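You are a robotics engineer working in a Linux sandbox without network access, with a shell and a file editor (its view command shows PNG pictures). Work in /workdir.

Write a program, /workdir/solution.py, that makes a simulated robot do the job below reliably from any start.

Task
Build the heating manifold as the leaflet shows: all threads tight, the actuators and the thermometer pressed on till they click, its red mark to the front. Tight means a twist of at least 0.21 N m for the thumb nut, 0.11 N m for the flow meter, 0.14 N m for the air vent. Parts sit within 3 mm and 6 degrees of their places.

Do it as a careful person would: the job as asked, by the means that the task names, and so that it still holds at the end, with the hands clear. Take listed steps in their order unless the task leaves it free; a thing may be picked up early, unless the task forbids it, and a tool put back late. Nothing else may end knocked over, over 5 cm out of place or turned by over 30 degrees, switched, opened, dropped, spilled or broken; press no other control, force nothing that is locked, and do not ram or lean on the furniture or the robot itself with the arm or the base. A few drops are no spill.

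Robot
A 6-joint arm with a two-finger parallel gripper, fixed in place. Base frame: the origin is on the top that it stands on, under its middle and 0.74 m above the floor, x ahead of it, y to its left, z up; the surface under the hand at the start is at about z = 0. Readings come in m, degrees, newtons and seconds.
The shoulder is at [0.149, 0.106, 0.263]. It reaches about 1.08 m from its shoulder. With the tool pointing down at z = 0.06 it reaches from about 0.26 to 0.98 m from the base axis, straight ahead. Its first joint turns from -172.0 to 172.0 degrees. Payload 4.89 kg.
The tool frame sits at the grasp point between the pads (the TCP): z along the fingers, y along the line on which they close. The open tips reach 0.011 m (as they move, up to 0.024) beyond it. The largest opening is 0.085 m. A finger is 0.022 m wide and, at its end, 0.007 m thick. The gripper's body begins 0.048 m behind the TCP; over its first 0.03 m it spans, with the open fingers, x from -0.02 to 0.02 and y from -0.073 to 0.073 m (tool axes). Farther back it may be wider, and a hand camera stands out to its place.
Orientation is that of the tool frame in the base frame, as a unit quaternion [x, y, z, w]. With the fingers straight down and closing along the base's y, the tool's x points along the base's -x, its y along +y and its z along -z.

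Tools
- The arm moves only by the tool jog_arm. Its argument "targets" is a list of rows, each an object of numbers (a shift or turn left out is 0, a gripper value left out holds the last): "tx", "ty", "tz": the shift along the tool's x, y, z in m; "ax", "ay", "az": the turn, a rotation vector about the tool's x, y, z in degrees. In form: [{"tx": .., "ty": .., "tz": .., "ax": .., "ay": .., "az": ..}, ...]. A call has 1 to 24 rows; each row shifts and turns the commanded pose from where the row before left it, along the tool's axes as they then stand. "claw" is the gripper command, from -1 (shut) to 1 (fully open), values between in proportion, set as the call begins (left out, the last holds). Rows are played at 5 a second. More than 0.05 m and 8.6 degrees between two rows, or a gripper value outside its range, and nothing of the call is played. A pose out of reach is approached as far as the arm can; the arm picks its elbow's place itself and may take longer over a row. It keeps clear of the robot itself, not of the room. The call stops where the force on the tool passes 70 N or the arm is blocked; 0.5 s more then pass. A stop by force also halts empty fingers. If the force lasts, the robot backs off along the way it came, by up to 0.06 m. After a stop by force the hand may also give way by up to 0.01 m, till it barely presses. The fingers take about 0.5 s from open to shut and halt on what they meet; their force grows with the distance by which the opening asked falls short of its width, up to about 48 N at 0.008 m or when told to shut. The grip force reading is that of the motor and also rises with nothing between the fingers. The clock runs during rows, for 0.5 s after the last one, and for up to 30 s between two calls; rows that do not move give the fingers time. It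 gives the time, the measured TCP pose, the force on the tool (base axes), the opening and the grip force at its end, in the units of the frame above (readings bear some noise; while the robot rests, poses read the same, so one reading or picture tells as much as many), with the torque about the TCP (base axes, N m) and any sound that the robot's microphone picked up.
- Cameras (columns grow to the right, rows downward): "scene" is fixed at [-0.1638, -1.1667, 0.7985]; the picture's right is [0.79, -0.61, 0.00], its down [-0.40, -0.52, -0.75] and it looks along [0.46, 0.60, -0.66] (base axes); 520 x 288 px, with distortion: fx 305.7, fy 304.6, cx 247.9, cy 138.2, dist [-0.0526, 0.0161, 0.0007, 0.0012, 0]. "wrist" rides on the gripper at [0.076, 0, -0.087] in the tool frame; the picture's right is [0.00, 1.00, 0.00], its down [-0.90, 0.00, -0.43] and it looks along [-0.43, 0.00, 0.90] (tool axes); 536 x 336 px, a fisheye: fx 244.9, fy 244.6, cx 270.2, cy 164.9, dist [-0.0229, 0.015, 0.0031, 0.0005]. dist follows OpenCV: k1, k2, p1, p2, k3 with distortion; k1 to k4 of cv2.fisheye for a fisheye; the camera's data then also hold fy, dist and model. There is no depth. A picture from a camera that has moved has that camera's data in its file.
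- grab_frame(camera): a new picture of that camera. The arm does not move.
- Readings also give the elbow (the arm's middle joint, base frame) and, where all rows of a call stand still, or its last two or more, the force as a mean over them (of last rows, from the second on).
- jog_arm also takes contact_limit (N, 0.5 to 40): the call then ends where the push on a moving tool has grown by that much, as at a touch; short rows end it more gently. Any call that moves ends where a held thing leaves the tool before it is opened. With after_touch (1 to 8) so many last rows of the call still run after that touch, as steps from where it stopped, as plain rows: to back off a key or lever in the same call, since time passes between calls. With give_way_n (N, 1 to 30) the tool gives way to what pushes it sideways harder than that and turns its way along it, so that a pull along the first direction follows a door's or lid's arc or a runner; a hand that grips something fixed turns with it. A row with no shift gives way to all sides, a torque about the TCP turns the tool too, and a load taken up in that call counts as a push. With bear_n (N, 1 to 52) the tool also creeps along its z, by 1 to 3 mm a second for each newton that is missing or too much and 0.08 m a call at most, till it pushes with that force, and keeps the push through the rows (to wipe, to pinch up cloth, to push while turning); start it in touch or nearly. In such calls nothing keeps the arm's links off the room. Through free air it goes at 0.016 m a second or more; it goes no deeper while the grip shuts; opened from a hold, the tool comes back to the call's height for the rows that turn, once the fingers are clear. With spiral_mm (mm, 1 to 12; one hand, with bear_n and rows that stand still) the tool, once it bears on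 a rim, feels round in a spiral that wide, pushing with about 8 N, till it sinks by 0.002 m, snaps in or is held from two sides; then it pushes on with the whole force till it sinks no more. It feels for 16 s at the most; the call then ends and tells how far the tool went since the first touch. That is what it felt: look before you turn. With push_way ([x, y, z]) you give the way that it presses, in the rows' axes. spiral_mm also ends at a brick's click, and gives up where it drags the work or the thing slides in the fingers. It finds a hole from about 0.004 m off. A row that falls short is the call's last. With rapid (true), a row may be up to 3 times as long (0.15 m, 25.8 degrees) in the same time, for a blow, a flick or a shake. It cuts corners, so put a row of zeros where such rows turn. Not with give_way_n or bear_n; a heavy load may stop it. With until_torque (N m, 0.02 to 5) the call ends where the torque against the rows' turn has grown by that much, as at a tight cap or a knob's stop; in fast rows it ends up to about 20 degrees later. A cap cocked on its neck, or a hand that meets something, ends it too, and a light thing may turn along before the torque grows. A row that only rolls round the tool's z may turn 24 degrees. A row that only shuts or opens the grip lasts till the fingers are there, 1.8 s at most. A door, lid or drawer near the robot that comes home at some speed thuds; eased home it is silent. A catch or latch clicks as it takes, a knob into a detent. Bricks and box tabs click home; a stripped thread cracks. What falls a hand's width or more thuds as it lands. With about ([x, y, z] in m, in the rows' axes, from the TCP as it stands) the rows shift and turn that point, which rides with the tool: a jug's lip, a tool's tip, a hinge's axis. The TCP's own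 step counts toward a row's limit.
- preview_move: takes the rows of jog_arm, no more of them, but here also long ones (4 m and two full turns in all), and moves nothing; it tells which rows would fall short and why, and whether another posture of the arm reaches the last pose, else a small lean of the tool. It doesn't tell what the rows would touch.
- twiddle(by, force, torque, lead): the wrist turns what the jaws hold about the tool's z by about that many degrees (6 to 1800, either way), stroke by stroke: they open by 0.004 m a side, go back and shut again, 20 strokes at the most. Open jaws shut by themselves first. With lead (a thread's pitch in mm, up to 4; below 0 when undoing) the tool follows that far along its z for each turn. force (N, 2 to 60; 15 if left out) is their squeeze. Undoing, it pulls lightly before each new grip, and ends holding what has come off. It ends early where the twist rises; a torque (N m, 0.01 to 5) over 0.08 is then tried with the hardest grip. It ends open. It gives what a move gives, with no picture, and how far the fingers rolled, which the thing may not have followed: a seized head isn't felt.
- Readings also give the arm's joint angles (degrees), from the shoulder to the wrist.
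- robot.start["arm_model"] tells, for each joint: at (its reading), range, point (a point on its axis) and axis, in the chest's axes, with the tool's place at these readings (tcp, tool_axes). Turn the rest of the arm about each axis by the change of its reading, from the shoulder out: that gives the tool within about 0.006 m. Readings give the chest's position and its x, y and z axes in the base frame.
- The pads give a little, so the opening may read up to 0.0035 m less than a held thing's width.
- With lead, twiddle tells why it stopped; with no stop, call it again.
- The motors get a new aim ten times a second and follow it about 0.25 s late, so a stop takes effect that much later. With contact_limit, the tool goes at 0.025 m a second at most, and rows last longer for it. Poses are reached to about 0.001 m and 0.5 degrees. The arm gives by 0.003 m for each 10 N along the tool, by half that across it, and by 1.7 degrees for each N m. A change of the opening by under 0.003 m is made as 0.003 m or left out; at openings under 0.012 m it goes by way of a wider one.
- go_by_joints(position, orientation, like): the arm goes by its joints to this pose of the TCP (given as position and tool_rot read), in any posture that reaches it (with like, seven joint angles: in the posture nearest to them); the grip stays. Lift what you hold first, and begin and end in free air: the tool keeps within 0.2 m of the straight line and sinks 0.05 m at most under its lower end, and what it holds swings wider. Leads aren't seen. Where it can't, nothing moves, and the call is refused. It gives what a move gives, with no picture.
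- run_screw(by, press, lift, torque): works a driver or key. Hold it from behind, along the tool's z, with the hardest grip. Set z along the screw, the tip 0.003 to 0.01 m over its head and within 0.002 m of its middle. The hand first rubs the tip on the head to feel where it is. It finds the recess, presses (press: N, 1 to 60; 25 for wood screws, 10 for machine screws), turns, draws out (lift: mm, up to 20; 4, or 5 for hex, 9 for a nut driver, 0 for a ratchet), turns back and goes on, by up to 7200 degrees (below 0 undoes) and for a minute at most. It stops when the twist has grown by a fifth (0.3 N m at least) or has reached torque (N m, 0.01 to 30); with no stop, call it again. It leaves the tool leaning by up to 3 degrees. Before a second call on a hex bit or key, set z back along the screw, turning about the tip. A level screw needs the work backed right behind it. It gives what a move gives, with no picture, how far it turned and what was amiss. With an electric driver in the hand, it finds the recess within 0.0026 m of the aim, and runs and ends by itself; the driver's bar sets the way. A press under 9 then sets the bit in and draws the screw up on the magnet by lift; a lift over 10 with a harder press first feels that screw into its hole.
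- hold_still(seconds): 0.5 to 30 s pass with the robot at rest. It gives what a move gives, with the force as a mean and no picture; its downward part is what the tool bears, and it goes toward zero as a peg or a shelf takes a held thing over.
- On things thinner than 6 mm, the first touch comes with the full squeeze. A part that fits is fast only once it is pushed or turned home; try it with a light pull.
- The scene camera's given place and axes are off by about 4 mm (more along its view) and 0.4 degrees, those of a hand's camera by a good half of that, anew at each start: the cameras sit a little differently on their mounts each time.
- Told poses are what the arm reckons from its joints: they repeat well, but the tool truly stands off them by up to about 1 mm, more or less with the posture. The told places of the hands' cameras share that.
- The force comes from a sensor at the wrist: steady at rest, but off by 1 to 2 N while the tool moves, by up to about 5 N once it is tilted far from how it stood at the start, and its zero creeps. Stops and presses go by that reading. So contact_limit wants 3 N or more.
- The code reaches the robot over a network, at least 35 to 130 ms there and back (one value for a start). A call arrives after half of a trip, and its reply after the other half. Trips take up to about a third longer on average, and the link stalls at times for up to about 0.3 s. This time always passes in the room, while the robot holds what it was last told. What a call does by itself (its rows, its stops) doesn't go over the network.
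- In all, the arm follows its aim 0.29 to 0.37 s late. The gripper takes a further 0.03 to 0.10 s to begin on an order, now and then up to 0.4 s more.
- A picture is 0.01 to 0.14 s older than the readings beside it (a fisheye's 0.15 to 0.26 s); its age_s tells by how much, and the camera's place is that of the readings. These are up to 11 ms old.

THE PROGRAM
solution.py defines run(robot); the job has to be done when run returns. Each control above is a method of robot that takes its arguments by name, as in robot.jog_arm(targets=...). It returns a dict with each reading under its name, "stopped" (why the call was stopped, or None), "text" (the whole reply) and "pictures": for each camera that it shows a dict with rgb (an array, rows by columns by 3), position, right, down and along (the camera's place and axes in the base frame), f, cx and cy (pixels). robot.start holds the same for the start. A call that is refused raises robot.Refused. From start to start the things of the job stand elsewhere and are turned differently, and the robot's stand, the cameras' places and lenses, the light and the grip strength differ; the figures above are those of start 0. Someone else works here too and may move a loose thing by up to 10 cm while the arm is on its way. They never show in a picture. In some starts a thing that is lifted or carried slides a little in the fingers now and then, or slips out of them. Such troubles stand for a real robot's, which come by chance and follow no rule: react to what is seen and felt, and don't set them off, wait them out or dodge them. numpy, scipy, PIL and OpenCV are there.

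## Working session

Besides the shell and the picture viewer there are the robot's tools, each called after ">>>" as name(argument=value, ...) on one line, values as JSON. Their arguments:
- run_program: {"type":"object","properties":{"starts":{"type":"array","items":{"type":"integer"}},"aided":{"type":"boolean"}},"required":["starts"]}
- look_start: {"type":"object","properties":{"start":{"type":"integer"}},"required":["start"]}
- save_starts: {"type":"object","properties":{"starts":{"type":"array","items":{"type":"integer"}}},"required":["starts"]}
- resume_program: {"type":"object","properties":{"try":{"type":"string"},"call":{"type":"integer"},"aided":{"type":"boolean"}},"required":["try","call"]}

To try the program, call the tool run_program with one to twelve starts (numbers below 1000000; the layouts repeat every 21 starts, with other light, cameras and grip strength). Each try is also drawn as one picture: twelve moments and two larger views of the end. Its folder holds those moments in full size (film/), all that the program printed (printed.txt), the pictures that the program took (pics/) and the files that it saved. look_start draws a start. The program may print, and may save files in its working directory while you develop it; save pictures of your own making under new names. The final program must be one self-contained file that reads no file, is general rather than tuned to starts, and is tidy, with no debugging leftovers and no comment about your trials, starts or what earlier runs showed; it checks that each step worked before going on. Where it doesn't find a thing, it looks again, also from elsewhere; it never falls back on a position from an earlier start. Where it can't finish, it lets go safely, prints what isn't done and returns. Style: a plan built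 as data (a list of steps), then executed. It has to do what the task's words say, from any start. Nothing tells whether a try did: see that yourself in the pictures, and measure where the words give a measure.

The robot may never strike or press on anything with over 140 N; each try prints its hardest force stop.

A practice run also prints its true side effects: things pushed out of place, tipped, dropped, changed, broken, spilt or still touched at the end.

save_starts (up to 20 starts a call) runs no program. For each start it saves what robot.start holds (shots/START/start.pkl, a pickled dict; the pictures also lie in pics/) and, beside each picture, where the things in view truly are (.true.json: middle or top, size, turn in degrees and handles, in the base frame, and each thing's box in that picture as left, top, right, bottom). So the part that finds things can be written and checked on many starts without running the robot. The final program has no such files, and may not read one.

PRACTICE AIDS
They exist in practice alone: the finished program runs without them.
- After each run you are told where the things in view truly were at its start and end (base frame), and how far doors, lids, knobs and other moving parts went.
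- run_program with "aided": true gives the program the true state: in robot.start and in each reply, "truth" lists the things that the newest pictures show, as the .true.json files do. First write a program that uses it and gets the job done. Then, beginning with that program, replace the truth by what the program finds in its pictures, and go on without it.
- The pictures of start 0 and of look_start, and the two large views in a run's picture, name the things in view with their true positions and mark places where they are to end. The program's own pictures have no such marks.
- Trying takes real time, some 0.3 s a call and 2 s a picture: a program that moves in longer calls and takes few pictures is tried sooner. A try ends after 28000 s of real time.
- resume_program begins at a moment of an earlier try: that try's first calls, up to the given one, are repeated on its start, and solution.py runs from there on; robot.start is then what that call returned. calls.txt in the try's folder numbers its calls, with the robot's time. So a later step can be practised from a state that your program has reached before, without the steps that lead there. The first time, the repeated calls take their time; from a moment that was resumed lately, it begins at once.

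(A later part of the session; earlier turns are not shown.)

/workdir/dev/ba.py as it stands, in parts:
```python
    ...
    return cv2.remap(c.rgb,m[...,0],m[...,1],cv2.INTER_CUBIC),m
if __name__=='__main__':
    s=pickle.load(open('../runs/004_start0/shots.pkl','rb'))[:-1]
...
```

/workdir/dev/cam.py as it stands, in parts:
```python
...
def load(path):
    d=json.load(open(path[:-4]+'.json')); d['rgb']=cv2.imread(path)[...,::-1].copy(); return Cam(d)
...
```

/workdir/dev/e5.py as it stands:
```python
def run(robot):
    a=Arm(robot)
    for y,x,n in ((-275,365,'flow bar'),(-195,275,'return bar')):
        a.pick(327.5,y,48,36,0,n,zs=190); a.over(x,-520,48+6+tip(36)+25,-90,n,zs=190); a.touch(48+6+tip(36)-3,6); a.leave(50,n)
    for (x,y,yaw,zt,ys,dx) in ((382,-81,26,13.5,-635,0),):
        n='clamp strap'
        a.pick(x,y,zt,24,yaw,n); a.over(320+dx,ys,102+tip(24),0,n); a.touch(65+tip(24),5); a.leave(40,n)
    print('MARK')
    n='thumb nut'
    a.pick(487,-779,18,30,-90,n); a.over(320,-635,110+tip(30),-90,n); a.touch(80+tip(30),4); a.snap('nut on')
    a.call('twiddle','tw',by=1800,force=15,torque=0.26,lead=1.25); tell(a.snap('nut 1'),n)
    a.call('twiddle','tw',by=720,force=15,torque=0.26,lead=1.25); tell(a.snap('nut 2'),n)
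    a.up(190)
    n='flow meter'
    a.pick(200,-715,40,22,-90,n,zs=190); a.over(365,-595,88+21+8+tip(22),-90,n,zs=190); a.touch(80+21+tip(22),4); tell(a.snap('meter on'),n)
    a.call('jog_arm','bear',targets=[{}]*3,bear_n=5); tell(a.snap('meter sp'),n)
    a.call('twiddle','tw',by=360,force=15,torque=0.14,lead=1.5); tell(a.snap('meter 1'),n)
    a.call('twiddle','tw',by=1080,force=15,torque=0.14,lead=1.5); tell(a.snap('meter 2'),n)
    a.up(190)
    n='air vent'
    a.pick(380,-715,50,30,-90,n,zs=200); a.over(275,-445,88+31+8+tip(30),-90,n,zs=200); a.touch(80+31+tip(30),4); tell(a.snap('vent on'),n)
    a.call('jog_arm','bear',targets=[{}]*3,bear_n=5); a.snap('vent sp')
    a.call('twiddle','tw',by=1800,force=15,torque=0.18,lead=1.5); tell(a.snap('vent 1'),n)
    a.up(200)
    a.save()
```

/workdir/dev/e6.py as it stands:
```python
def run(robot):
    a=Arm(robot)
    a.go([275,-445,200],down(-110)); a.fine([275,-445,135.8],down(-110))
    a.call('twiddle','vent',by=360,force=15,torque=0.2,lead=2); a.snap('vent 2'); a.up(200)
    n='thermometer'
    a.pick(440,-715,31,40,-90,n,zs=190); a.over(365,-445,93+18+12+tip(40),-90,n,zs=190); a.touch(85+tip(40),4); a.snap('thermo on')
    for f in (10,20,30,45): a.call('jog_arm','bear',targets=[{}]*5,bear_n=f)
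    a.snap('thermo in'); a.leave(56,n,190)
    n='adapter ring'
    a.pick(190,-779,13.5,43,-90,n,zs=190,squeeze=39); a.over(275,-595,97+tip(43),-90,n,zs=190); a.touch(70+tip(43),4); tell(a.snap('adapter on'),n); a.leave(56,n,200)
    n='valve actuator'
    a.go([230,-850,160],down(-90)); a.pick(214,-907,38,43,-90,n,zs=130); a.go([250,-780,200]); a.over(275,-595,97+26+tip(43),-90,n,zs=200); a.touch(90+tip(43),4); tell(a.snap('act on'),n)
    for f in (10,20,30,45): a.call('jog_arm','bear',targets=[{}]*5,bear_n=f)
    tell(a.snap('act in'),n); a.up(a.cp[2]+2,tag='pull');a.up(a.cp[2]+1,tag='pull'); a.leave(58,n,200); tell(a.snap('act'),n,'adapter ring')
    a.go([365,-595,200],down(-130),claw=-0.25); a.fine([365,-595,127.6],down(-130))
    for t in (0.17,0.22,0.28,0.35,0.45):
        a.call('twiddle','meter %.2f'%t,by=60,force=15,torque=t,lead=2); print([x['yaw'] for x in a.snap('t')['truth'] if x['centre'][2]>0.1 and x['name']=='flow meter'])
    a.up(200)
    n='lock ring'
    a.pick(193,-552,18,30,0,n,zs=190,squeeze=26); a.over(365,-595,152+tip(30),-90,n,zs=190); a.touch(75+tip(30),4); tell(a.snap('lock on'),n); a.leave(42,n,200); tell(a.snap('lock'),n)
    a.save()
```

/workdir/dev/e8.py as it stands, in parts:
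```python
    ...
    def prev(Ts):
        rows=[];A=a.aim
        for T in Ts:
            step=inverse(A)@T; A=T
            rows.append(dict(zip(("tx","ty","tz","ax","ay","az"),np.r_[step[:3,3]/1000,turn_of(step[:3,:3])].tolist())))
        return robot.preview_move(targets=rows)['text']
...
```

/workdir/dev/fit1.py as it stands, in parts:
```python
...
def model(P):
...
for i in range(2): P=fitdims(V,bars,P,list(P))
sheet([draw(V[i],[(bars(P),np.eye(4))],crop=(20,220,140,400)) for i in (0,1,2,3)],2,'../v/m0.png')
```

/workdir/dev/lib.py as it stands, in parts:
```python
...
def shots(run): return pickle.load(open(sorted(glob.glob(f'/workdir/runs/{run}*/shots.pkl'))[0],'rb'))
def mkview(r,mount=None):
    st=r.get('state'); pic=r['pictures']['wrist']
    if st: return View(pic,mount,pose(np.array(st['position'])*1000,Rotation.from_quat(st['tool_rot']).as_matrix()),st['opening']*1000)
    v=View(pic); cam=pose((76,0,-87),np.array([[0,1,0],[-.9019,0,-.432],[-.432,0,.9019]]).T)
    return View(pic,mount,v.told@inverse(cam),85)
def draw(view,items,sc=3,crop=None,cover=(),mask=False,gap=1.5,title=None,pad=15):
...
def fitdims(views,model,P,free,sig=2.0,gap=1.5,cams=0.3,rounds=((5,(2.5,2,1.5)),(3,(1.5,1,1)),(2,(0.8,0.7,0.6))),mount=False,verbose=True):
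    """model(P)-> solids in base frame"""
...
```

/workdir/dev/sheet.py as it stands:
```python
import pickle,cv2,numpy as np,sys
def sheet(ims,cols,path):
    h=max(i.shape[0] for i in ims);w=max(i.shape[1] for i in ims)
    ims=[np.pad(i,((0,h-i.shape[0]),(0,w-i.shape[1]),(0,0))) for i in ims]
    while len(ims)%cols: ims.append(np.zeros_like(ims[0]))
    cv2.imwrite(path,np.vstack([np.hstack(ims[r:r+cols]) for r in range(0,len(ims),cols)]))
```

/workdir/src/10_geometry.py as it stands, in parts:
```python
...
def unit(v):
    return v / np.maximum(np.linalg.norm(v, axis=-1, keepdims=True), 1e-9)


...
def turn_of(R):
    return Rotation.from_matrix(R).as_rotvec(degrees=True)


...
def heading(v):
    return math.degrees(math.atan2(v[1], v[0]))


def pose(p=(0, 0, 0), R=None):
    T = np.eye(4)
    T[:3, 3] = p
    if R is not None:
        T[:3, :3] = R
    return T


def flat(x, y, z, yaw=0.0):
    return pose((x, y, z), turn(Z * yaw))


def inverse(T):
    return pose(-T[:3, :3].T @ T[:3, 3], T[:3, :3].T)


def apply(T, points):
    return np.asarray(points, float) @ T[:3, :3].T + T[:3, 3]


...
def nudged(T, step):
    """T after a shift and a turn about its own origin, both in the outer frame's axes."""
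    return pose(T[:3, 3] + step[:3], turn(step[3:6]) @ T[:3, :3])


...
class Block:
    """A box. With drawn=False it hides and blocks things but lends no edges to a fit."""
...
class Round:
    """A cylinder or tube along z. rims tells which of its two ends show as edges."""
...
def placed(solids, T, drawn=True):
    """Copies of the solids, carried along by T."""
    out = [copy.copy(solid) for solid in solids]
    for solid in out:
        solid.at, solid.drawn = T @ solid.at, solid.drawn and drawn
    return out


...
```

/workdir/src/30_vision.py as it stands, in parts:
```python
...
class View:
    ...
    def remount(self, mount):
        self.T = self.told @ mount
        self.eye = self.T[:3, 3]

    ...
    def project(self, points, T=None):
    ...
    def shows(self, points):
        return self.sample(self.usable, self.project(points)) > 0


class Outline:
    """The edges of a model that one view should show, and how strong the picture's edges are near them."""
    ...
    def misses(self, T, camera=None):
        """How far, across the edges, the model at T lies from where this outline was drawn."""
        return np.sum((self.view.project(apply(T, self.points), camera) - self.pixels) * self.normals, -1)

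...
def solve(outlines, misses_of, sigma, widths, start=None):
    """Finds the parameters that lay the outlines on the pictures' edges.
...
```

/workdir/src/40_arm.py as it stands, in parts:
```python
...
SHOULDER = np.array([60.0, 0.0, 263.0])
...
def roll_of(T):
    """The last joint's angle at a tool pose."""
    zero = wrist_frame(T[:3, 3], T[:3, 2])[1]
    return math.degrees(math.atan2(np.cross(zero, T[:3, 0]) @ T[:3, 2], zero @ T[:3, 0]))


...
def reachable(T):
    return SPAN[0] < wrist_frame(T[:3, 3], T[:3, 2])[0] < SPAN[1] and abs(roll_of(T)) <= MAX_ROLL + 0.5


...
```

```bash
cd /workdir/dev; cat > prev.py <<'E'
from lib import *
import re
def full(T):
    way=T[:3,2];w=T[:3,3]-242*way-SHOULDER;off=math.hypot(*w[:2]);q1=math.atan2(w[1],w[0])-math.asin(min(1,134/off))
    out,left=np.array([math.cos(q1),math.sin(q1),0]),np.array([-math.sin(q1),math.cos(q1),0]);u=unit(np.cross(way,left));j=w-100*u
    r,z=j@out,j[2];d=math.hypot(r,z);q2=90-math.degrees(math.atan2(z,r))-math.degrees(math.acos(np.clip((425**2+d*d-392**2)/(2*425*d),-1,1)))
    return dict(q1=math.degrees(q1),q2=q2,r=r,z=z,d=d,pitch=math.degrees(math.atan2(way@out,-way[2])),side=math.degrees(math.asin(way@left)),roll=roll_of(T))
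D=[]
for f in glob.glob('../runs/013*/prev.pkl'):
    for P,t in pickle.load(open(f,'rb')):
        m=re.search(r'\(row (\d+): ([^;]*)',t); k=int(m.group(1))-1 if m else len(P)
        D+=[(T,None) for T in P[:k]]
        if m: D.append((P[k],m.group(2)+' '+re.search(r'short by (\S+)',t).group(1)))
if __name__=='__main__':
    print(len(D))
    for T,w in sorted(D,key=lambda x:full(x[0])['q1']):
        if w and reachable(T): print(np.round(T[:3,3]),{k:round(v) for k,v in full(T).items()},w.replace("the arm would meet the robot's",''))
E
python prev.py | cut -c1-200 | head -90
```

```text
3546
[ -19. -259.  249.] {'q1': -154, 'q2': -41, 'r': 103, 'z': 227, 'd': 249, 'pitch': -5, 'side': 16, 'roll': -78}  body 0.037
[ -29. -263.  147.] {'q1': -138, 'q2': -18, 'r': 143, 'z': 126, 'd': 190, 'pitch': 0, 'side': 0, 'roll': -63}  body 0.073
[  18. -366.  119.] {'q1': -122, 'q2': 4, 'r': 166, 'z': 56, 'd': 175, 'pitch': 17, 'side': 6, 'roll': 37}  body 0.056
[  87. -310.  199.] {'q1': -121, 'q2': -8, 'r': 257, 'z': 194, 'd': 322, 'pitch': -24, 'side': 12, 'roll': -78}  body 0.079
[ -25. -440.  270.] {'q1': -121, 'q2': 6, 'r': 407, 'z': 267, 'd': 487, 'pitch': -20, 'side': 5, 'roll': -88}  body 0.072
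[  43. -376.  229.] {'q1': -119, 'q2': -14, 'r': 231, 'z': 203, 'd': 307, 'pitch': 1, 'side': 8, 'roll': 0}  body 0.07
[  21. -350.  282.] {'q1': -119, 'q2': -19, 'r': 225, 'z': 261, 'd': 345, 'pitch': 0, 'side': 0, 'roll': -111}  body 0.069
[-106. -600.  288.] {'q1': -119, 'q2': 12, 'r': 433, 'z': 222, 'd': 486, 'pitch': 19, 'side': 2, 'roll': -134}  body 0.064
[  76. -576.  171.] {'q1': -118, 'q2': 24, 'r': 459, 'z': 116, 'd': 474, 'pitch': -17, 'side': 39, 'roll': 5}  body 0.075
[  83. -380.  215.] {'q1': -118, 'q2': 9, 'r': 390, 'z': 197, 'd': 436, 'pitch': -38, 'side': 16, 'roll': 135}  body 0.031
[ -65. -487.  200.] {'q1': -118, 'q2': 9, 'r': 364, 'z': 167, 'd': 401, 'pitch': 6, 'side': -3, 'roll': -33}  body 0.044
[ -28. -459.  183.] {'q1': -117, 'q2': 7, 'r': 348, 'z': 162, 'd': 384, 'pitch': 0, 'side': 0, 'roll': -21}  body 0.069
[ -75. -488.  205.] {'q1': -117, 'q2': 20, 'r': 488, 'z': 202, 'd': 528, 'pitch': -21, 'side': -7, 'roll': -83}  body 0.067
[ 125. -288.  284.] {'q1': -117, 'q2': -29, 'r': 171, 'z': 271, 'd': 320, 'pitch': -11, 'side': 13, 'roll': -9}  body 0.027
[ -70. -543.  177.] {'q1': -117, 'q2': 19, 'r': 442, 'z': 156, 'd': 469, 'pitch': 0, 'side': 0, 'roll': 81}  body 0.054
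[ -22. -626.  295.] {'q1': -117, 'q2': 14, 'r': 456, 'z': 240, 'd': 515, 'pitch': 10, 'side': 18, 'roll': -151}  body 0.04
[ -14. -442.   93.] {'q1': -117, 'q2': 17, 'r': 328, 'z': 72, 'd': 335, 'pitch': 0, 'side': 0, 'roll': 3}  body 0.057
[  28. -296.  168.] {'q1': -117, 'q2': -5, 'r': 259, 'z': 164, 'd': 306, 'pitch': -18, 'side': -7, 'roll': -86}  body 0.074
[ 124. -588.  191.] {'q1': -116, 'q2': 24, 'r': 348, 'z': 38, 'd': 350, 'pitch': 21, 'side': 50, 'roll': -137}  body 0.045
[  90. -534.  246.] {'q1': -116, 'q2': 9, 'r': 389, 'z': 197, 'd': 436, 'pitch': -6, 'side': 32, 'roll': -4}  body 0.019
[ -38. -488.  178.] {'q1': -116, 'q2': 12, 'r': 379, 'z': 156, 'd': 410, 'pitch': 1, 'side': -2, 'roll': 70}  body 0.022
[  44. -337.  135.] {'q1': -116, 'q2': -4, 'r': 210, 'z': 114, 'd': 238, 'pitch': 0, 'side': 0, 'roll': -85}  body 0.051
[ -30. -517.  162.] {'q1': -116, 'q2': 15, 'r': 394, 'z': 137, 'd': 417, 'pitch': 2, 'side': 3, 'roll': 40}  body 0.02
[ -18. -465.  198.] {'q1': -116, 'q2': 6, 'r': 352, 'z': 177, 'd': 394, 'pitch': 0, 'side': 0, 'roll': -133}  body 0.015
[-119. -563.  171.] {'q1': -116, 'q2': 22, 'r': 445, 'z': 123, 'd': 461, 'pitch': 10, 'side': -12, 'roll': 55}  body 0.073
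[ -30. -501.  229.] {'q1': -115, 'q2': 8, 'r': 391, 'z': 208, 'd': 443, 'pitch': 0, 'side': 0, 'roll': -109}  body 0.012
[   8. -422.   37.] {'q1': -115, 'q2': 24, 'r': 303, 'z': 16, 'd': 303, 'pitch': 0, 'side': 0, 'roll': -47}  body 0.055
[  52. -316.  177.] {'q1': -115, 'q2': -15, 'r': 188, 'z': 156, 'd': 245, 'pitch': 0, 'side': -1, 'roll': -99}  body 0.034
[ 204. -389.  283.] {'q1': -115, 'q2': -23, 'r': 164, 'z': 181, 'd': 244, 'pitch': 9, 'side': 42, 'roll': -81}  body 0.012
[ -27. -317.  291.] {'q1': -115, 'q2': 13, 'r': 448, 'z': 245, 'd': 511, 'pitch': -53, 'side': -19, 'roll': 89}  body 0.009
[ -33. -514.  117.] {'q1': -115, 'q2': 21, 'r': 405, 'z': 96, 'd': 416, 'pitch': 0, 'side': 0, 'roll': -24}  body 0.049
[ -69. -472.  198.] {'q1': -115, 'q2': 11, 'r': 394, 'z': 176, 'd': 432, 'pitch': -3, 'side': -12, 'roll': -96}  body 0.007
[ 128. -355.  163.] {'q1': -115, 'q2': 1, 'r': 284, 'z': 151, 'd': 322, 'pitch': -21, 'side': 18, 'roll': -48}  body 0.054
[  29. -408.  237.] {'q1': -115, 'q2': 15, 'r': 456, 'z': 226, 'd': 509, 'pitch': -38, 'side': 2, 'roll': 105}  body 0.013
[  23. -406.   57.] {'q1': -114, 'q2': 19, 'r': 285, 'z': 36, 'd': 287, 'pitch': 0, 'side': 0, 'roll': 30}  body 0.063
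[ -62. -536.  274.] {'q1': -114, 'q2': 13, 'r': 456, 'z': 258, 'd': 524, 'pitch': -4, 'side': -6, 'roll': -120}  body 0.003
[ -34. -597.  202.] {'q1': -114, 'q2': 19, 'r': 441, 'z': 157, 'd': 468, 'pitch': 11, 'side': 5, 'roll': 0}  body 0.038
[ 131. -326.  183.] {'q1': -114, 'q2': -18, 'r': 168, 'z': 153, 'd': 227, 'pitch': 1, 'side': 15, 'roll': -36}  body 0.012
[  44. -375.  222.] {'q1': -113, 'q2': -10, 'r': 250, 'z': 201, 'd': 321, 'pitch': 0, 'side': 0, 'roll': -54}  body 0.05
[  82. -464.  286.] {'q1': -113, 'q2': -3, 'r': 333, 'z': 261, 'd': 423, 'pitch': -4, 'side': 17, 'roll': 15}  body 0.027
[  80. -296.  170.] {'q1': -113, 'q2': -19, 'r': 162, 'z': 148, 'd': 219, 'pitch': 1, 'side': 0, 'roll': -144}  body 0.003
[ 101. -640.  280.] {'q1': -113, 'q2': 16, 'r': 404, 'z': 145, 'd': 429, 'pitch': 25, 'side': 39, 'roll': -19}  body 0.004
[  73. -432.  237.] {'q1': -113, 'q2': -10, 'r': 179, 'z': 117, 'd': 214, 'pitch': 34, 'side': 11, 'roll': -92}  body 0.013
[ -61. -637.  256.] {'q1': -113, 'q2': 24, 'r': 534, 'z': 235, 'd': 584, 'pitch': 0, 'side': 0, 'roll': 79}  body 0.071
[  97. -402.  147.] {'q1': -113, 'q2': 0, 'r': 224, 'z': 103, 'd': 247, 'pitch': 8, 'side': 13, 'roll': 37}  body 0.037
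[  75. -427.  265.] {'q1': -113, 'q2': -7, 'r': 294, 'z': 242, 'd': 380, 'pitch': -1, 'side': 11, 'roll': 35}  body 0.049
[  41. -394.  161.] {'q1': -113, 'q2': 0, 'r': 271, 'z': 140, 'd': 305, 'pitch': 0, 'side': 0, 'roll': 66}  body 0.053
[  94. -426.  260.] {'q1': -112, 'q2': 23, 'r': 515, 'z': 214, 'd': 557, 'pitch': -55, 'side': 14, 'roll': -36}  body 0.036
[ -41. -598.  176.] {'q1': -112, 'q2': 24, 'r': 492, 'z': 155, 'd': 516, 'pitch': 0, 'side': 0, 'roll': -6}  body 0.061
[  69. -334.  180.] {'q1': -112, 'q2': -12, 'r': 206, 'z': 159, 'd': 261, 'pitch': 0, 'side': 0, 'roll': 76}  body 0.022
[ 112. -373.  200.] {'q1': -112, 'q2': -15, 'r': 176, 'z': 144, 'd': 227, 'pitch': 13, 'side': 13, 'roll': -54}  body 0.007
[ -28. -583.  147.] {'q1': -112, 'q2': 25, 'r': 475, 'z': 126, 'd': 491, 'pitch': 0, 'side': 0, 'roll': -62}  body 0.053
[  58. -367.  106.] {'q1': -112, 'q2': 6, 'r': 241, 'z': 85, 'd': 256, 'pitch': 0, 'side': 0, 'roll': -2}  body 0.044
[ -20. -449.  273.] {'q1': -112, 'q2': -7, 'r': 259, 'z': 187, 'd': 319, 'pitch': 24, 'side': -10, 'roll': -66}  body 0.051
[  58. -371.  177.] {'q1': -112, 'q2': -6, 'r': 246, 'z': 156, 'd': 291, 'pitch': 0, 'side': 0, 'roll': 15}  body 0.039
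[  40. -417.  174.] {'q1': -111, 'q2': 2, 'r': 296, 'z': 153, 'd': 333, 'pitch': 0, 'side': 0, 'roll': 72}  body 0.036
[  48. -404.  284.] {'q1': -111, 'q2': -11, 'r': 277, 'z': 262, 'd': 381, 'pitch': 1, 'side': 1, 'roll': -70}  body 0.044
[ -16. -429.  278.] {'q1': -111, 'q2': 26, 'r': 550, 'z': 241, 'd': 600, 'pitch': -51, 'side': -12, 'roll': -15}  body 0.041
[ 102. -530.  258.] {'q1': -111, 'q2': 2, 'r': 292, 'z': 150, 'd': 328, 'pitch': 26, 'side': 24, 'roll': -86}  body 0.034
[  15. -399.  260.] {'q1': -111, 'q2': -10, 'r': 264, 'z': 225, 'd': 347, 'pitch': 6, 'side': -8, 'roll': 101}  body 0.043
[  19. -451.   93.] {'q1': -111, 'q2': 19, 'r': 372, 'z': 84, 'd': 381, 'pitch': -8, 'side': -3, 'roll': -97}  body 0.008
[  76. -585.  142.] {'q1': -111, 'q2': 25, 'r': 464, 'z': 113, 'd': 478, 'pitch': -6, 'side': 21, 'roll': -65}  body 0.033
[ 130. -261.  101.] {'q1': -111, 'q2': 21, 'r': 355, 'z': 61, 'd': 360, 'pitch': -54, 'side': 5, 'roll': 115}  body 0.007
[ -25. -612.  145.] {'q1': -110, 'q2': 27, 'r': 487, 'z': 116, 'd': 500, 'pitch': 4, 'side': 0, 'roll': 2}  body 0.017
[ 105. -288.  202.] {'q1': -110, 'q2': -20, 'r': 188, 'z': 192, 'd': 268, 'pitch': -8, 'side': 2, 'roll': -60}  body 0.004
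[  60. -391.   99.] {'q1': -110, 'q2': 10, 'r': 267, 'z': 78, 'd': 278, 'pitch': 0, 'side': 0, 'roll': 4}  body 0.028
[  -5. -571.  173.] {'q1': -110, 'q2': 21, 'r': 458, 'z': 152, 'd': 483, 'pitch': 0, 'side': 0, 'roll': -130}  body 0.019
[  47. -433.  258.] {'q1': -110, 'q2': -4, 'r': 312, 'z': 237, 'd': 392, 'pitch': 0, 'side': 0, 'roll': 23}  body 0.005
[ 160. -466.  252.] {'q1': -109, 'q2': -5, 'r': 276, 'z': 185, 'd': 332, 'pitch': 8, 'side': 28, 'roll': 4}  body 0.023
[ 110. -417.  278.] {'q1': -109, 'q2': -11, 'r': 274, 'z': 250, 'd': 371, 'pitch': 1, 'side': 12, 'roll': -40}  body 0.024
[  86. -458.  111.] {'q1': -109, 'q2': 51, 'r': 173, 'z': -93, 'd': 196, 'pitch': 54, 'side': 10, 'roll': -2}  body 0.018
[  83. -360.  121.] {'q1': -108, 'q2': 2, 'r': 235, 'z': 100, 'd': 256, 'pitch': 0, 'side': 0, 'roll': -138}  body 0.015
[ 115. -381.  155.] {'q1': -107, 'q2': -3, 'r': 234, 'z': 126, 'd': 266, 'pitch': 3, 'side': 8, 'roll': -52}  body 0.01
[ 168. -428.  218.] {'q1': -107, 'q2': -6, 'r': 246, 'z': 161, 'd': 294, 'pitch': 9, 'side': 23, 'roll': 26}  body 0.007
[ 174. -371.   66.] {'q1': -83, 'q2': 58, 'r': 147, 'z': -102, 'd': 179, 'pitch': 45, 'side': -16, 'roll': 129}  body 0.024
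[ 175. -107.  192.] {'q1': -80, 'q2': -38, 'r': 102, 'z': 187, 'd': 213, 'pitch': -17, 'side': -9, 'roll': 90}  body 0.02
[214. -18. 241.] {'q1': -78, 'q2': -23, 'r': 178, 'z': 206, 'd': 272, 'pitch': -52, 'side': 3, 'roll': 11}  body 0.051
[ 195. -271.   47.] {'q1': -54, 'q2': 63, 'r': 141, 'z': -118, 'd': 184, 'pitch': 25, 'side': -50, 'roll': 162}  body 0.028
[206. -14. 200.] {'q1': -51, 'q2': -22, 'r': 172, 'z': 188, 'd': 255, 'pitch': -38, 'side': -7, 'roll': 73}  body 0.016
[145.  48. 100.] {'q1': -44, 'q2': 3, 'r': 163, 'z': 58, 'd': 173, 'pitch': -54, 'side': -10, 'roll': -19}  body 0.076
[ 629. -360.  296.] {'q1': -26, 'q2': 32, 'r': 559, 'z': 156, 'd': 580, 'pitch': 5, 'side': -57, 'roll': -135}  body 0.005
[263.  62. 203.] {'q1': -22, 'q2': -48, 'r': 64, 'z': 182, 'd': 193, 'pitch': 0, 'side': 0, 'roll': 23}  body 0.023
[193.  97. 219.] {'q1': -4, 'q2': -24, 'r': 178, 'z': 211, 'd': 276, 'pitch': -34, 'side': -7, 'roll': -51}  body 0.013
```

```bash
cd /workdir/dev; python - <<'E'
from lib import *
s=shots('010_start9'); ims=[r['pictures']['wrist']['rgb'][...,::-1] for r in s[:10]]+[r['pictures']['wrist']['rgb'][...,::-1] for r in shots('013_start2')]
sheet(ims,3,'../v/m0.png')
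ims=[]
for f in sorted(glob.glob('../runs/01[01]_*/shots.pkl')):
    s=pickle.load(open(f,'rb')); im=s[5]['pictures']['wrist']['rgb'][...,::-1][:260,60:470].copy(); cv2.putText(im,f.split('/')[2],(3,14),0,0.5,(0,255,255),1); ims.append(im)
sheet(ims,4,'../v/m1.png')
E
```

```text
(no output)
```

View /workdir/v/m0.png

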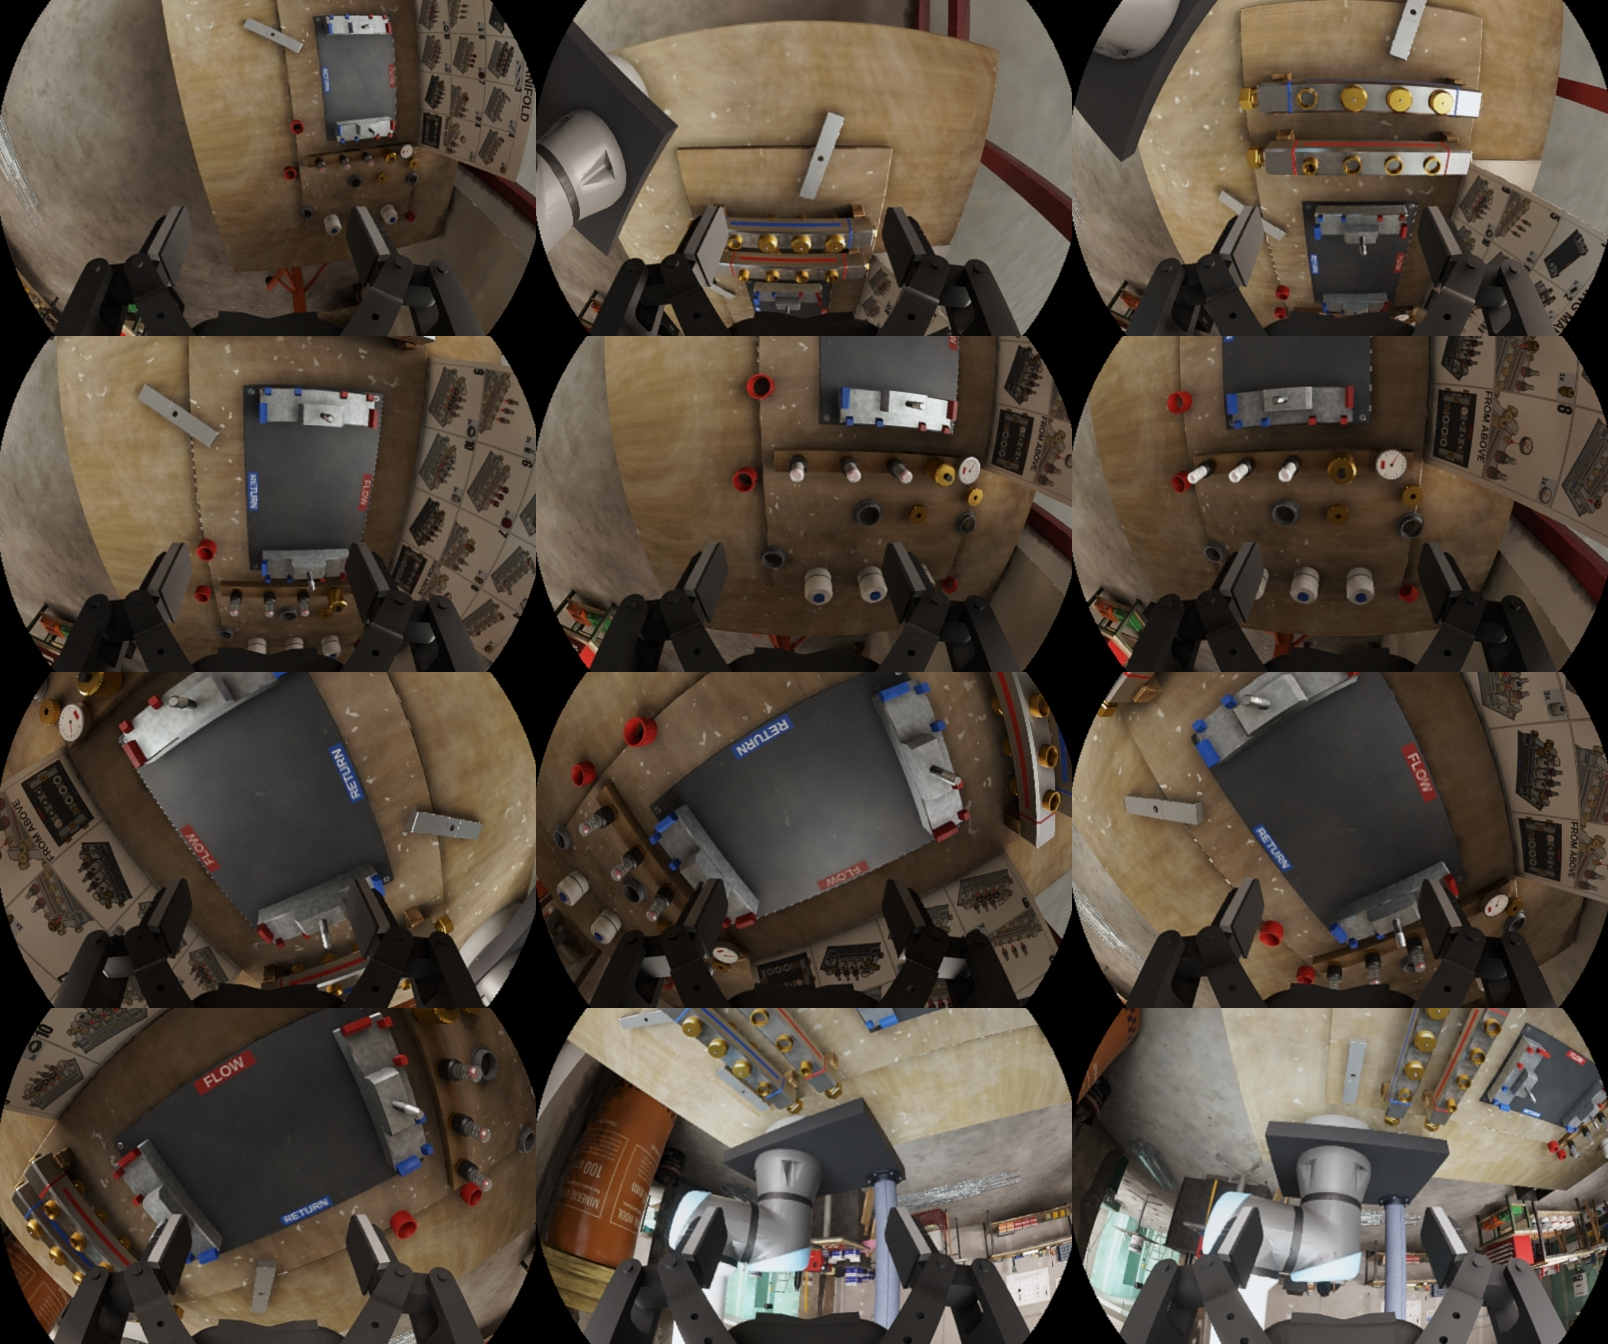

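View /workdir/v/m1.png

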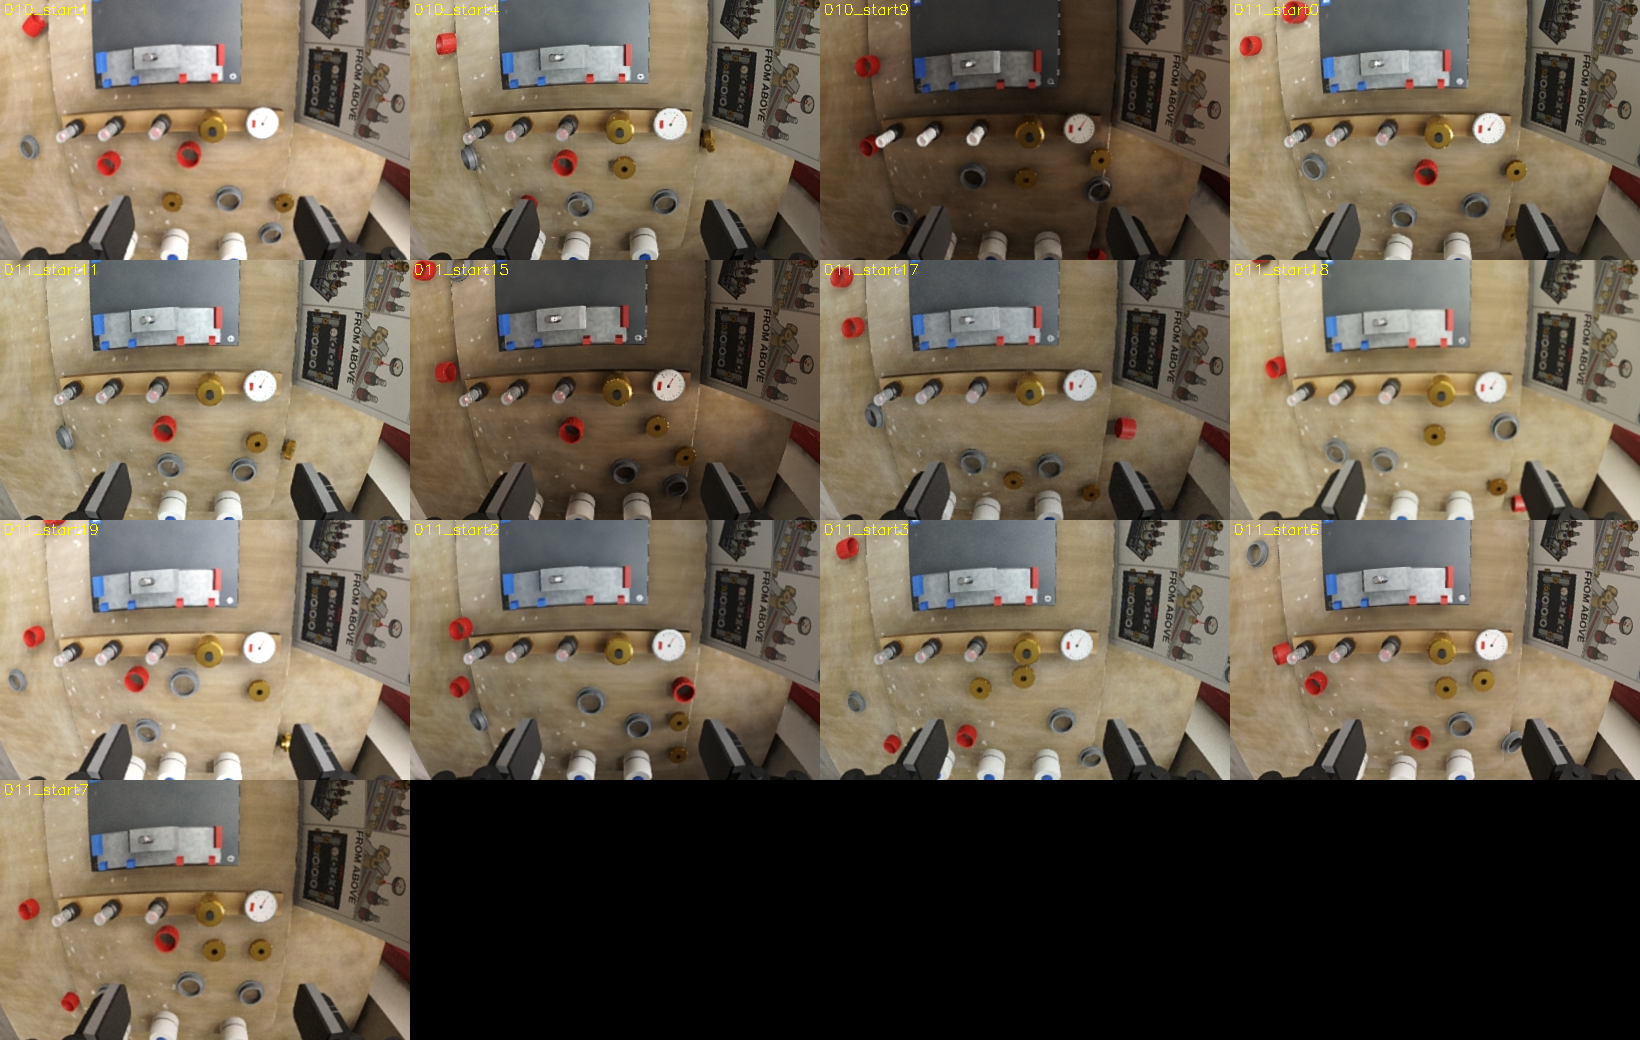

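```bash
cd /workdir/dev; cat > data.py <<'E'
from lib import *
RUNS={int(f.split('start')[1].split('/')[0]):f for f in sorted(glob.glob('/workdir/runs/01[01]_*/shots.pkl'))}
def load(n): return pickle.load(open(RUNS[n],'rb'))
def truths(s):
    out={}
    for r in s:
        for t in r['truth']:
            c=np.array(t['centre'])*1000
            if not any(k[0]==t['name'] and np.linalg.norm(np.array(k[1])-c)<6 for k in out): out[(t['name'],tuple(c))]=t
    return list(out.values())
def kit(s):
    fb=[t for t in truths(s) if t['name']=='flow bar'][0]
    yaw=round(fb['yaw']/45)*45; K=flat(0,0,0,yaw); K[:2,3]=np.array(fb['centre'][:2])*1000-K[:2,:2]@[-2,245]; return K
def near(r,T):
    v=mkview(r); aim=v.tool[:3,3]+v.tool[:3,2]*100
    return min([t for t in T if t['name']==r['name']],key=lambda t:np.linalg.norm(np.array(t['centre'])*1000-aim))
E
python - <<'E'
from data import *
ims=[];i2=[]
for n in sorted(RUNS):
    s=load(n);T=truths(s)
    for r in s[10:]:
        t=near(r,T); v=mkview(r); u,w=np.round(v.project(np.array(t['centre'])*1000)).astype(int)
        if r['name'] in('thumb nut','lock ring','adapter ring') and (t['tilt']>10 or n in(9,1)):
            im=cv2.resize(v.rgb[max(w-32,0):w+32,u-32:u+32,::-1],None,fx=3,fy=3,interpolation=cv2.INTER_CUBIC); cv2.putText(im,f"{n} T{t['tilt']}",(3,14),0,0.5,(0,255,255),1); ims.append((r['name'],im))
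sheet([i for _,i in sorted(ims,key=lambda x:x[0])],8,'../v/m0.png')
print(len(T),[t['name'] for t in T])
E
```

```text
16 ['flow bar', 'return bar', 'clamp strap', 'clamp strap', 'lock ring', 'adapter ring', 'lock ring', 'adapter ring', 'lock ring', 'adapter ring', 'thumb nut', 'thumb nut', 'flow meter', 'valve actuator', 'flow meter', 'valve actuator']
```

View /workdir/v/m0.png

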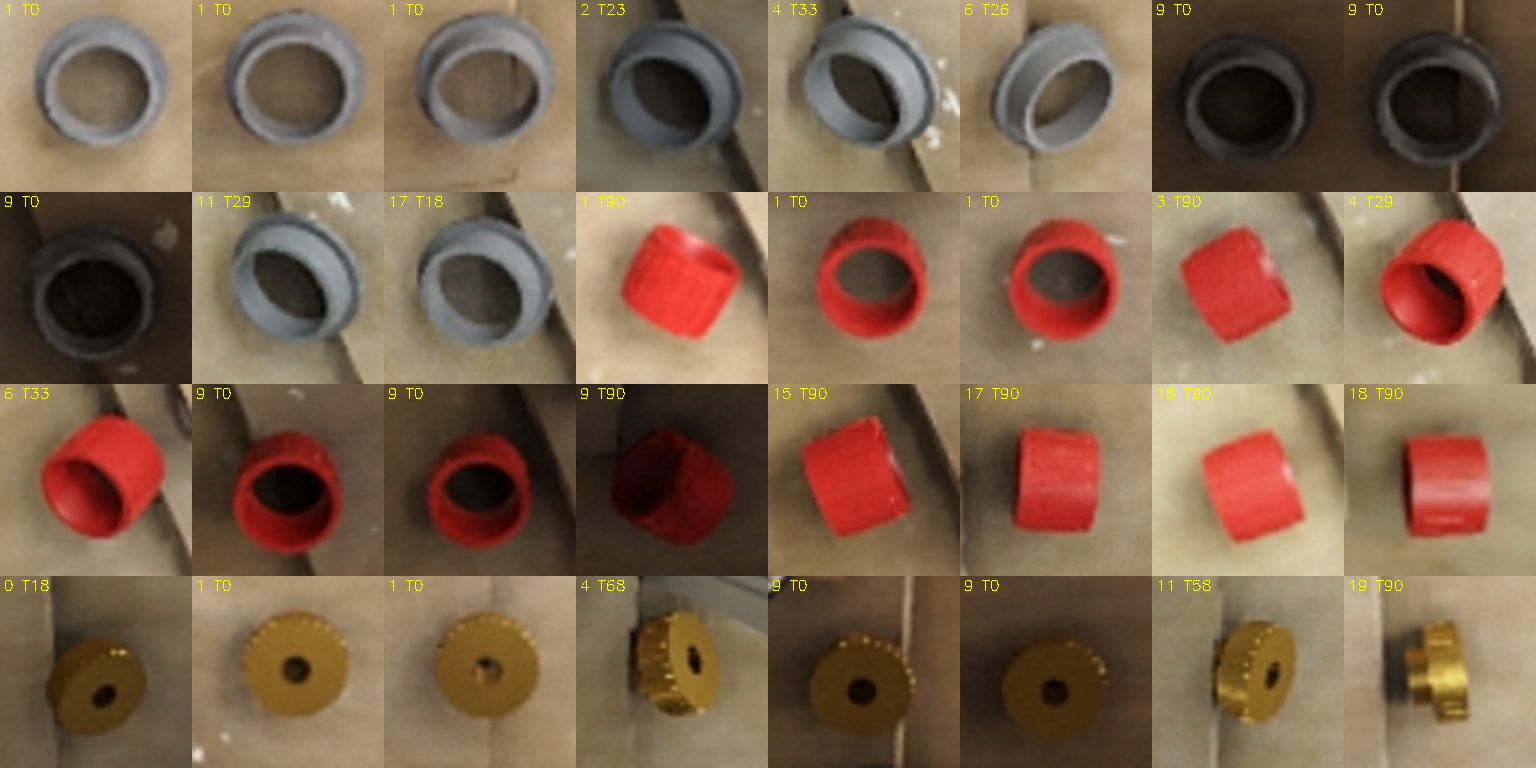

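```bash
cd /workdir; cat > src/20_models.py <<'E'
# ---------------------------------------------------------------- the things
# The kit's frame lies on the table under the plate's middle, x to the back, y to the left.

def tip_reach(opening):
    """How far the finger tips reach beyond the TCP."""
    return math.sqrt(57.5 ** 2 - (opening / 2 - 5.5) ** 2) - 32.7


def hand_solids(opening, with_camera=True):
    """The hand in the tool frame."""
    y, tip = opening / 2, tip_reach(opening)
    solids = [Block((-20, 20), (-38, 38), (-80, -48))]
    for s in (-1, 1):
        solids += [Block((-11, 11), (s * y, s * (y + 7.5)), (tip - 38, tip)),
                   Block((-8, 8), (s * y, s * (y + 14)), (tip - 38, tip - 17)),
                   Block((-19, 19), (s * y, s * (y + 16)), (-50, tip - 38)),
                   Block((-14, 14), (s * y, s * (y + 32)), (tip - 60, tip - 42)),
                   Block((-19, 19), (s * 20, s * max(66, y + 32)), (-92, tip - 58))]
    if with_camera:
        solids += [Round(40, (-290, -78)), Block((62, 100), (-20, 20), (-120, -80)), Block((-58, -35), (-22, 22), (-128, -82))]
    return solids


def plate_solids():
    solids = [Block((-94.5, 94.5), (-150, 150), (12, 16), "dark")]
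    for e, paint in ((-1, "blue"), (1, "red")):
        solids += [Block((e * 77, e * 91.3), (-30, 30), (16, 16.01), paint),
                   Block((-71.8, 71.8), (e * 103.2, e * 144.8), (16, 41.2), "grey"),
                   Block((-26, 26), (e * 103.2, e * 127), (41.2, 61.3), "grey"),
                   Round(3.9, (61.3, 97), "grey", at=pose((0, e * 115, 0)))]
        for f in (-1, 1):
            solids += [Block((e * 63.8, e * 72.1), (f * 103.2, f * 127), (41.2, 52.6), paint),
                       Block((e * 24, e * 31.4), (f * 136.4, f * 145), (41.2, 51), paint),
                       Block((e * 58.5, e * 66), (f * 136.4, f * 145), (41.2, 51), paint)]
    return solids


PLATE = plate_solids()
E
cat >> src/30_vision.py <<'E'


def calibrate(views, solids, T):
    """Fits a model's place and the camera's true mount together, from views at several rolls."""
    mount = np.eye(4)
    for reach, widths in ((7, (4, 3, 2)), (3, (1.5, 1, 1)), (2, (0.8, 0.7, 0.6))):
        outlines = [Outline(view, solids, T, reach, 3) for view in views]

        def misses_of(x):
            return [outline.misses(nudged(T, x[:6]), view.T @ nudged(np.eye(4), x[6:12] + np.r_[x[12 + 3 * k:15 + 3 * k], 0, 0, 0]))
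                    for k, (view, outline) in enumerate(zip(views, outlines))]

        told = np.r_[np.zeros(6), -mount[:3, 3], -turn_of(mount[:3, :3]), np.zeros(3 * len(views))]
        x = solve(outlines, misses_of, [5, 5, 0.1, 0, 0, 1] + [1, 1, 1, 0.1, 0.1, 0.1] + [0.08] * 3 * len(views), widths, told)
        T, mount = nudged(T, x[:6]), mount @ nudged(np.eye(4), x[6:12])
        for view in views:
            view.remount(mount)
    return T, mount
E
cd dev; cat > cal.py <<'E'
from data import *
out={}
for n in sorted(RUNS):
    s=load(n);K=kit(s);V=[mkview(r) for r in s]; t=time.time()
    T,M=calibrate([V[i] for i in (2,3,4,5,6,7,8,9)],PLATE,K)
    V2=[mkview(r) for r in s]; T2,M2=calibrate([V2[i] for i in (6,7,8,9)],PLATE,K)
    D=inverse(K)@T; 
    tcp=lambda M: (lambda v:apply(inverse(v.tool)@v.told@M@inverse(v.told)@v.tool,(0,0,40))-(0,0,40))(V[6])
    print(n,'plate',np.round(D[:3,3],2),round(heading(D[:3,0]),2),'mount',np.round(M[:3,3],2),np.round(turn_of(M[:3,:3]),2),'at tcp',np.round(tcp(M),2),np.round(tcp(M2),2),'%.1f'%(time.time()-t))
    out[n]=(T,M)
pickle.dump(out,open('cal.pkl','wb'))
E
python cal.py
```

```text
0 plate [ 0.07 -0.6  -0.04] -0.06 mount [ 1.53 -1.68 -2.24] [-0.08  0.14  0.03] at tcp [ 2.3  1.9 -1.4] [ 2.34  2.02 -1.44] 0.7
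1 plate [-0.22  0.18 -0.06] -0.02 mount [-1.8   3.05 -0.97] [-0.06 -0.05 -0.06] at tcp [-2.46 -1.9  -2.27] [-2.33 -1.82 -2.31] 0.6
2 plate [ 0.1  -0.2  -0.06] -0.0 mount [-0.46  1.49 -1.51] [ 0.07  0.39 -0.05] at tcp [-0.54  0.54 -1.91] [-0.51  0.63 -1.93] 0.6
3 plate [-0.61  0.56 -0.13] 0.01 mount [ 2.86  0.97 -4.65] [-0.07  0.07  0.06] at tcp [ 0.96  3.04 -4.71] [ 0.97  3.17 -4.69] 0.6
4 plate [ 0.36 -0.28  0.02] 0.03 mount [0.08 1.13 1.3 ] [-0.24  0.14  0.01] at tcp [-2.09  0.42  0.37] [-2.03  0.49  0.31] 0.6
6 plate [-0.13 -0.05 -0.11] -0.02 mount [-1.38  1.28 -3.48] [ 0.   -0.08  0.29] at tcp [ 0.35 -1.65 -3.69] [ 0.44 -1.49 -3.63] 0.6
7 plate [0.46 0.06 0.09] 0.06 mount [-1.31 -0.56  3.14] [-0.04  0.35 -0.  ] at tcp [-0.93 -0.41  3.02] [-0.91 -0.22  3.01] 0.6
9 plate [ 0.6   0.62 -0.05] 0.01 mount [ 0.91 -3.   -3.45] [ 0.    0.05 -0.05] at tcp [ 4.21  1.03 -1.82] [ 4.17  1.11 -1.82] 0.6
11 plate [-0.59  0.35  0.  ] 0.04 mount [-0.94 -0.79 -0.12] [-0.34  0.2  -0.2 ] at tcp [ 0.01 -0.39 -0.22] [-0.02 -0.19 -0.19] 0.6
15 plate [0.36 0.56 0.12] -0.02 mount [1.01 0.48 4.69] [0.15 0.32 0.09] at tcp [-2.12  1.81  4.22] [-2.16  1.82  4.19] 0.6
17 plate [ 1.16 -0.01 -0.01] 0.04 mount [ 0.99 -0.19 -0.15] [-0.05 -0.02  0.12] at tcp [ 0.12  0.91 -0.13] [ 0.12  1.01 -0.11] 0.6
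18 plate [ 0.55 -1.44 -0.08] -0.04 mount [-1.09 -0.08 -3.13] [-0.11 -0.05 -0.19] at tcp [ 1.17 -1.17 -2.94] [ 1.35 -1.04 -3.02] 0.6
19 plate [-0.25  0.68 -0.03] 0.05 mount [-0.34 -1.31 -1.8 ] [-0.05  0.26  0.04] at tcp [ 1.85  0.3  -1.12] [ 1.87  0.45 -1.15] 0.6
```

```bash
cd /workdir/dev; cat > fit2.py <<'E'
from data import *
cal=pickle.load(open('cal.pkl','rb'))
MOD={
'lock ring':(lambda P:[Round(P['r'],(0,P['h']),bore=P['b'])],dict(r=15,h=22,b=12.5),11),
'adapter ring':(lambda P:[Round(P['R'],(0,P['f']),bore=P['b']),Round(P['r'],(P['f'],P['h']),bore=P['b'])],dict(R=21.5,f=3,r=18,h=12,b=15.5),6),
'thumb nut':(lambda P:[Round(P['c'],(0,P['f']),bore=P['b']),Round(P['r'],(P['f'],P['h']),bore=P['b'])],dict(c=8,f=6,r=15,h=16,b=4.3),8),
'valve actuator':(lambda P:[Round(P['r'],(0,P['b0'])),Round(P['r'],(P['b0'],P['b1']),rims=(0,1)),Round(P['r'],(P['b1'],P['h']),rims=(0,1)),Round(P['t'],(P['h'],P['h2']),rims=(0,1)),Round(P['c'],(P['h2'],P['h3']))],dict(r=21.5,b0=13,b1=15.5,h=45,t=18,h2=48,c=8,h3=51),25.5),
}
res={k:[] for k in list(MOD)+['clamp strap']}; ims=[]
for n in (0,1,3,4,6,7,11,17,18,19):
    s=load(n);T=truths(s);M=cal[n][1]
    for r in s[10:]:
        t=near(r,T)
        if t['tilt'] or r['name'] not in res: continue
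        c=np.array(t['centre'])*1000; z=round(t['foot_top_z'][0]*1000)
        V=[mkview(x,M) for x in s]; V=[v for v in V if v.shows(c) and np.linalg.norm(v.eye-c)<330]
        if r['name']=='clamp strap':
            f=lambda P:[Block((-P['w'],P['w']),(-P['l'],P['l']),(P['f'],P['h'])),Round(P['b'],(P['h'],P['h']+.01),rims=(0,1))]+[Block((-P['w'],P['w']),(e*P['k'],e*P['l']),(0,P['f'])) for e in(-1,1)]; P0=dict(w=12,l=67,f=8,h=13,b=4.5,k=64,yaw=t['yaw'])
        else: f,P0,_=MOD[r['name']]
        P=dict(P0,x=c[0],y=c[1]); model=lambda P:placed(f(P),flat(P['x'],P['y'],z,P.get('yaw',0)))
        P=fitdims(V,model,P,list(P),sig=1,gap=1.2,rounds=((3,(1.5,1,1)),(2,(0.8,0.7,0.6))),verbose=False)
        res[r['name']].append([P[k] for k in P0 if k!='yaw'])
        if n in(0,1): ims.append(draw(mkview(r,M),[(model(P),np.eye(4))],sc=4 if r['name']!='clamp strap' else 1.5,crop='auto',pad=6))
for k,v in res.items(): print(k,list(MOD[k][1]) if k in MOD else 'w l f h b k',np.round(np.median(v,0),2),np.round(np.std(v,0),2),len(v))
sheet(ims,6,'../v/m0.png')
E
python fit2.py
```

```text
Traceback (most recent call last):
  File "/workdir/dev/fit2.py", line 16, in <module>
    V=[mkview(x,M) for x in s]; V=[v for v in V if v.shows(c) and np.linalg.norm(v.eye-c)<330]
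                                                   ~~~~~~~^^^
  File "/workdir/src/30_vision.py", line 77, in shows
    return self.sample(self.usable, self.project(points)) > 0
           ~~~~~~~~~~~^^^^^^^^^^^^^^^^^^^^^^^^^^^^^^^^^^^
  File "/workdir/src/30_vision.py", line 74, in sample
    return values.reshape(-1, *image.shape[2:])[:count].reshape(*np.shape(pixels)[:-1], *image.shape[2:])
           ~~~~~~~~~~~~~~~~~~~~~~~~~~~~~~~~~~~~~~~~~~~~~~~~~~~~^^^^^^^^^^^^^^^^^^^^^^^^^^^^^^^^^^^^^^^^^^
TypeError: reshape() takes exactly 1 argument (0 given)
```

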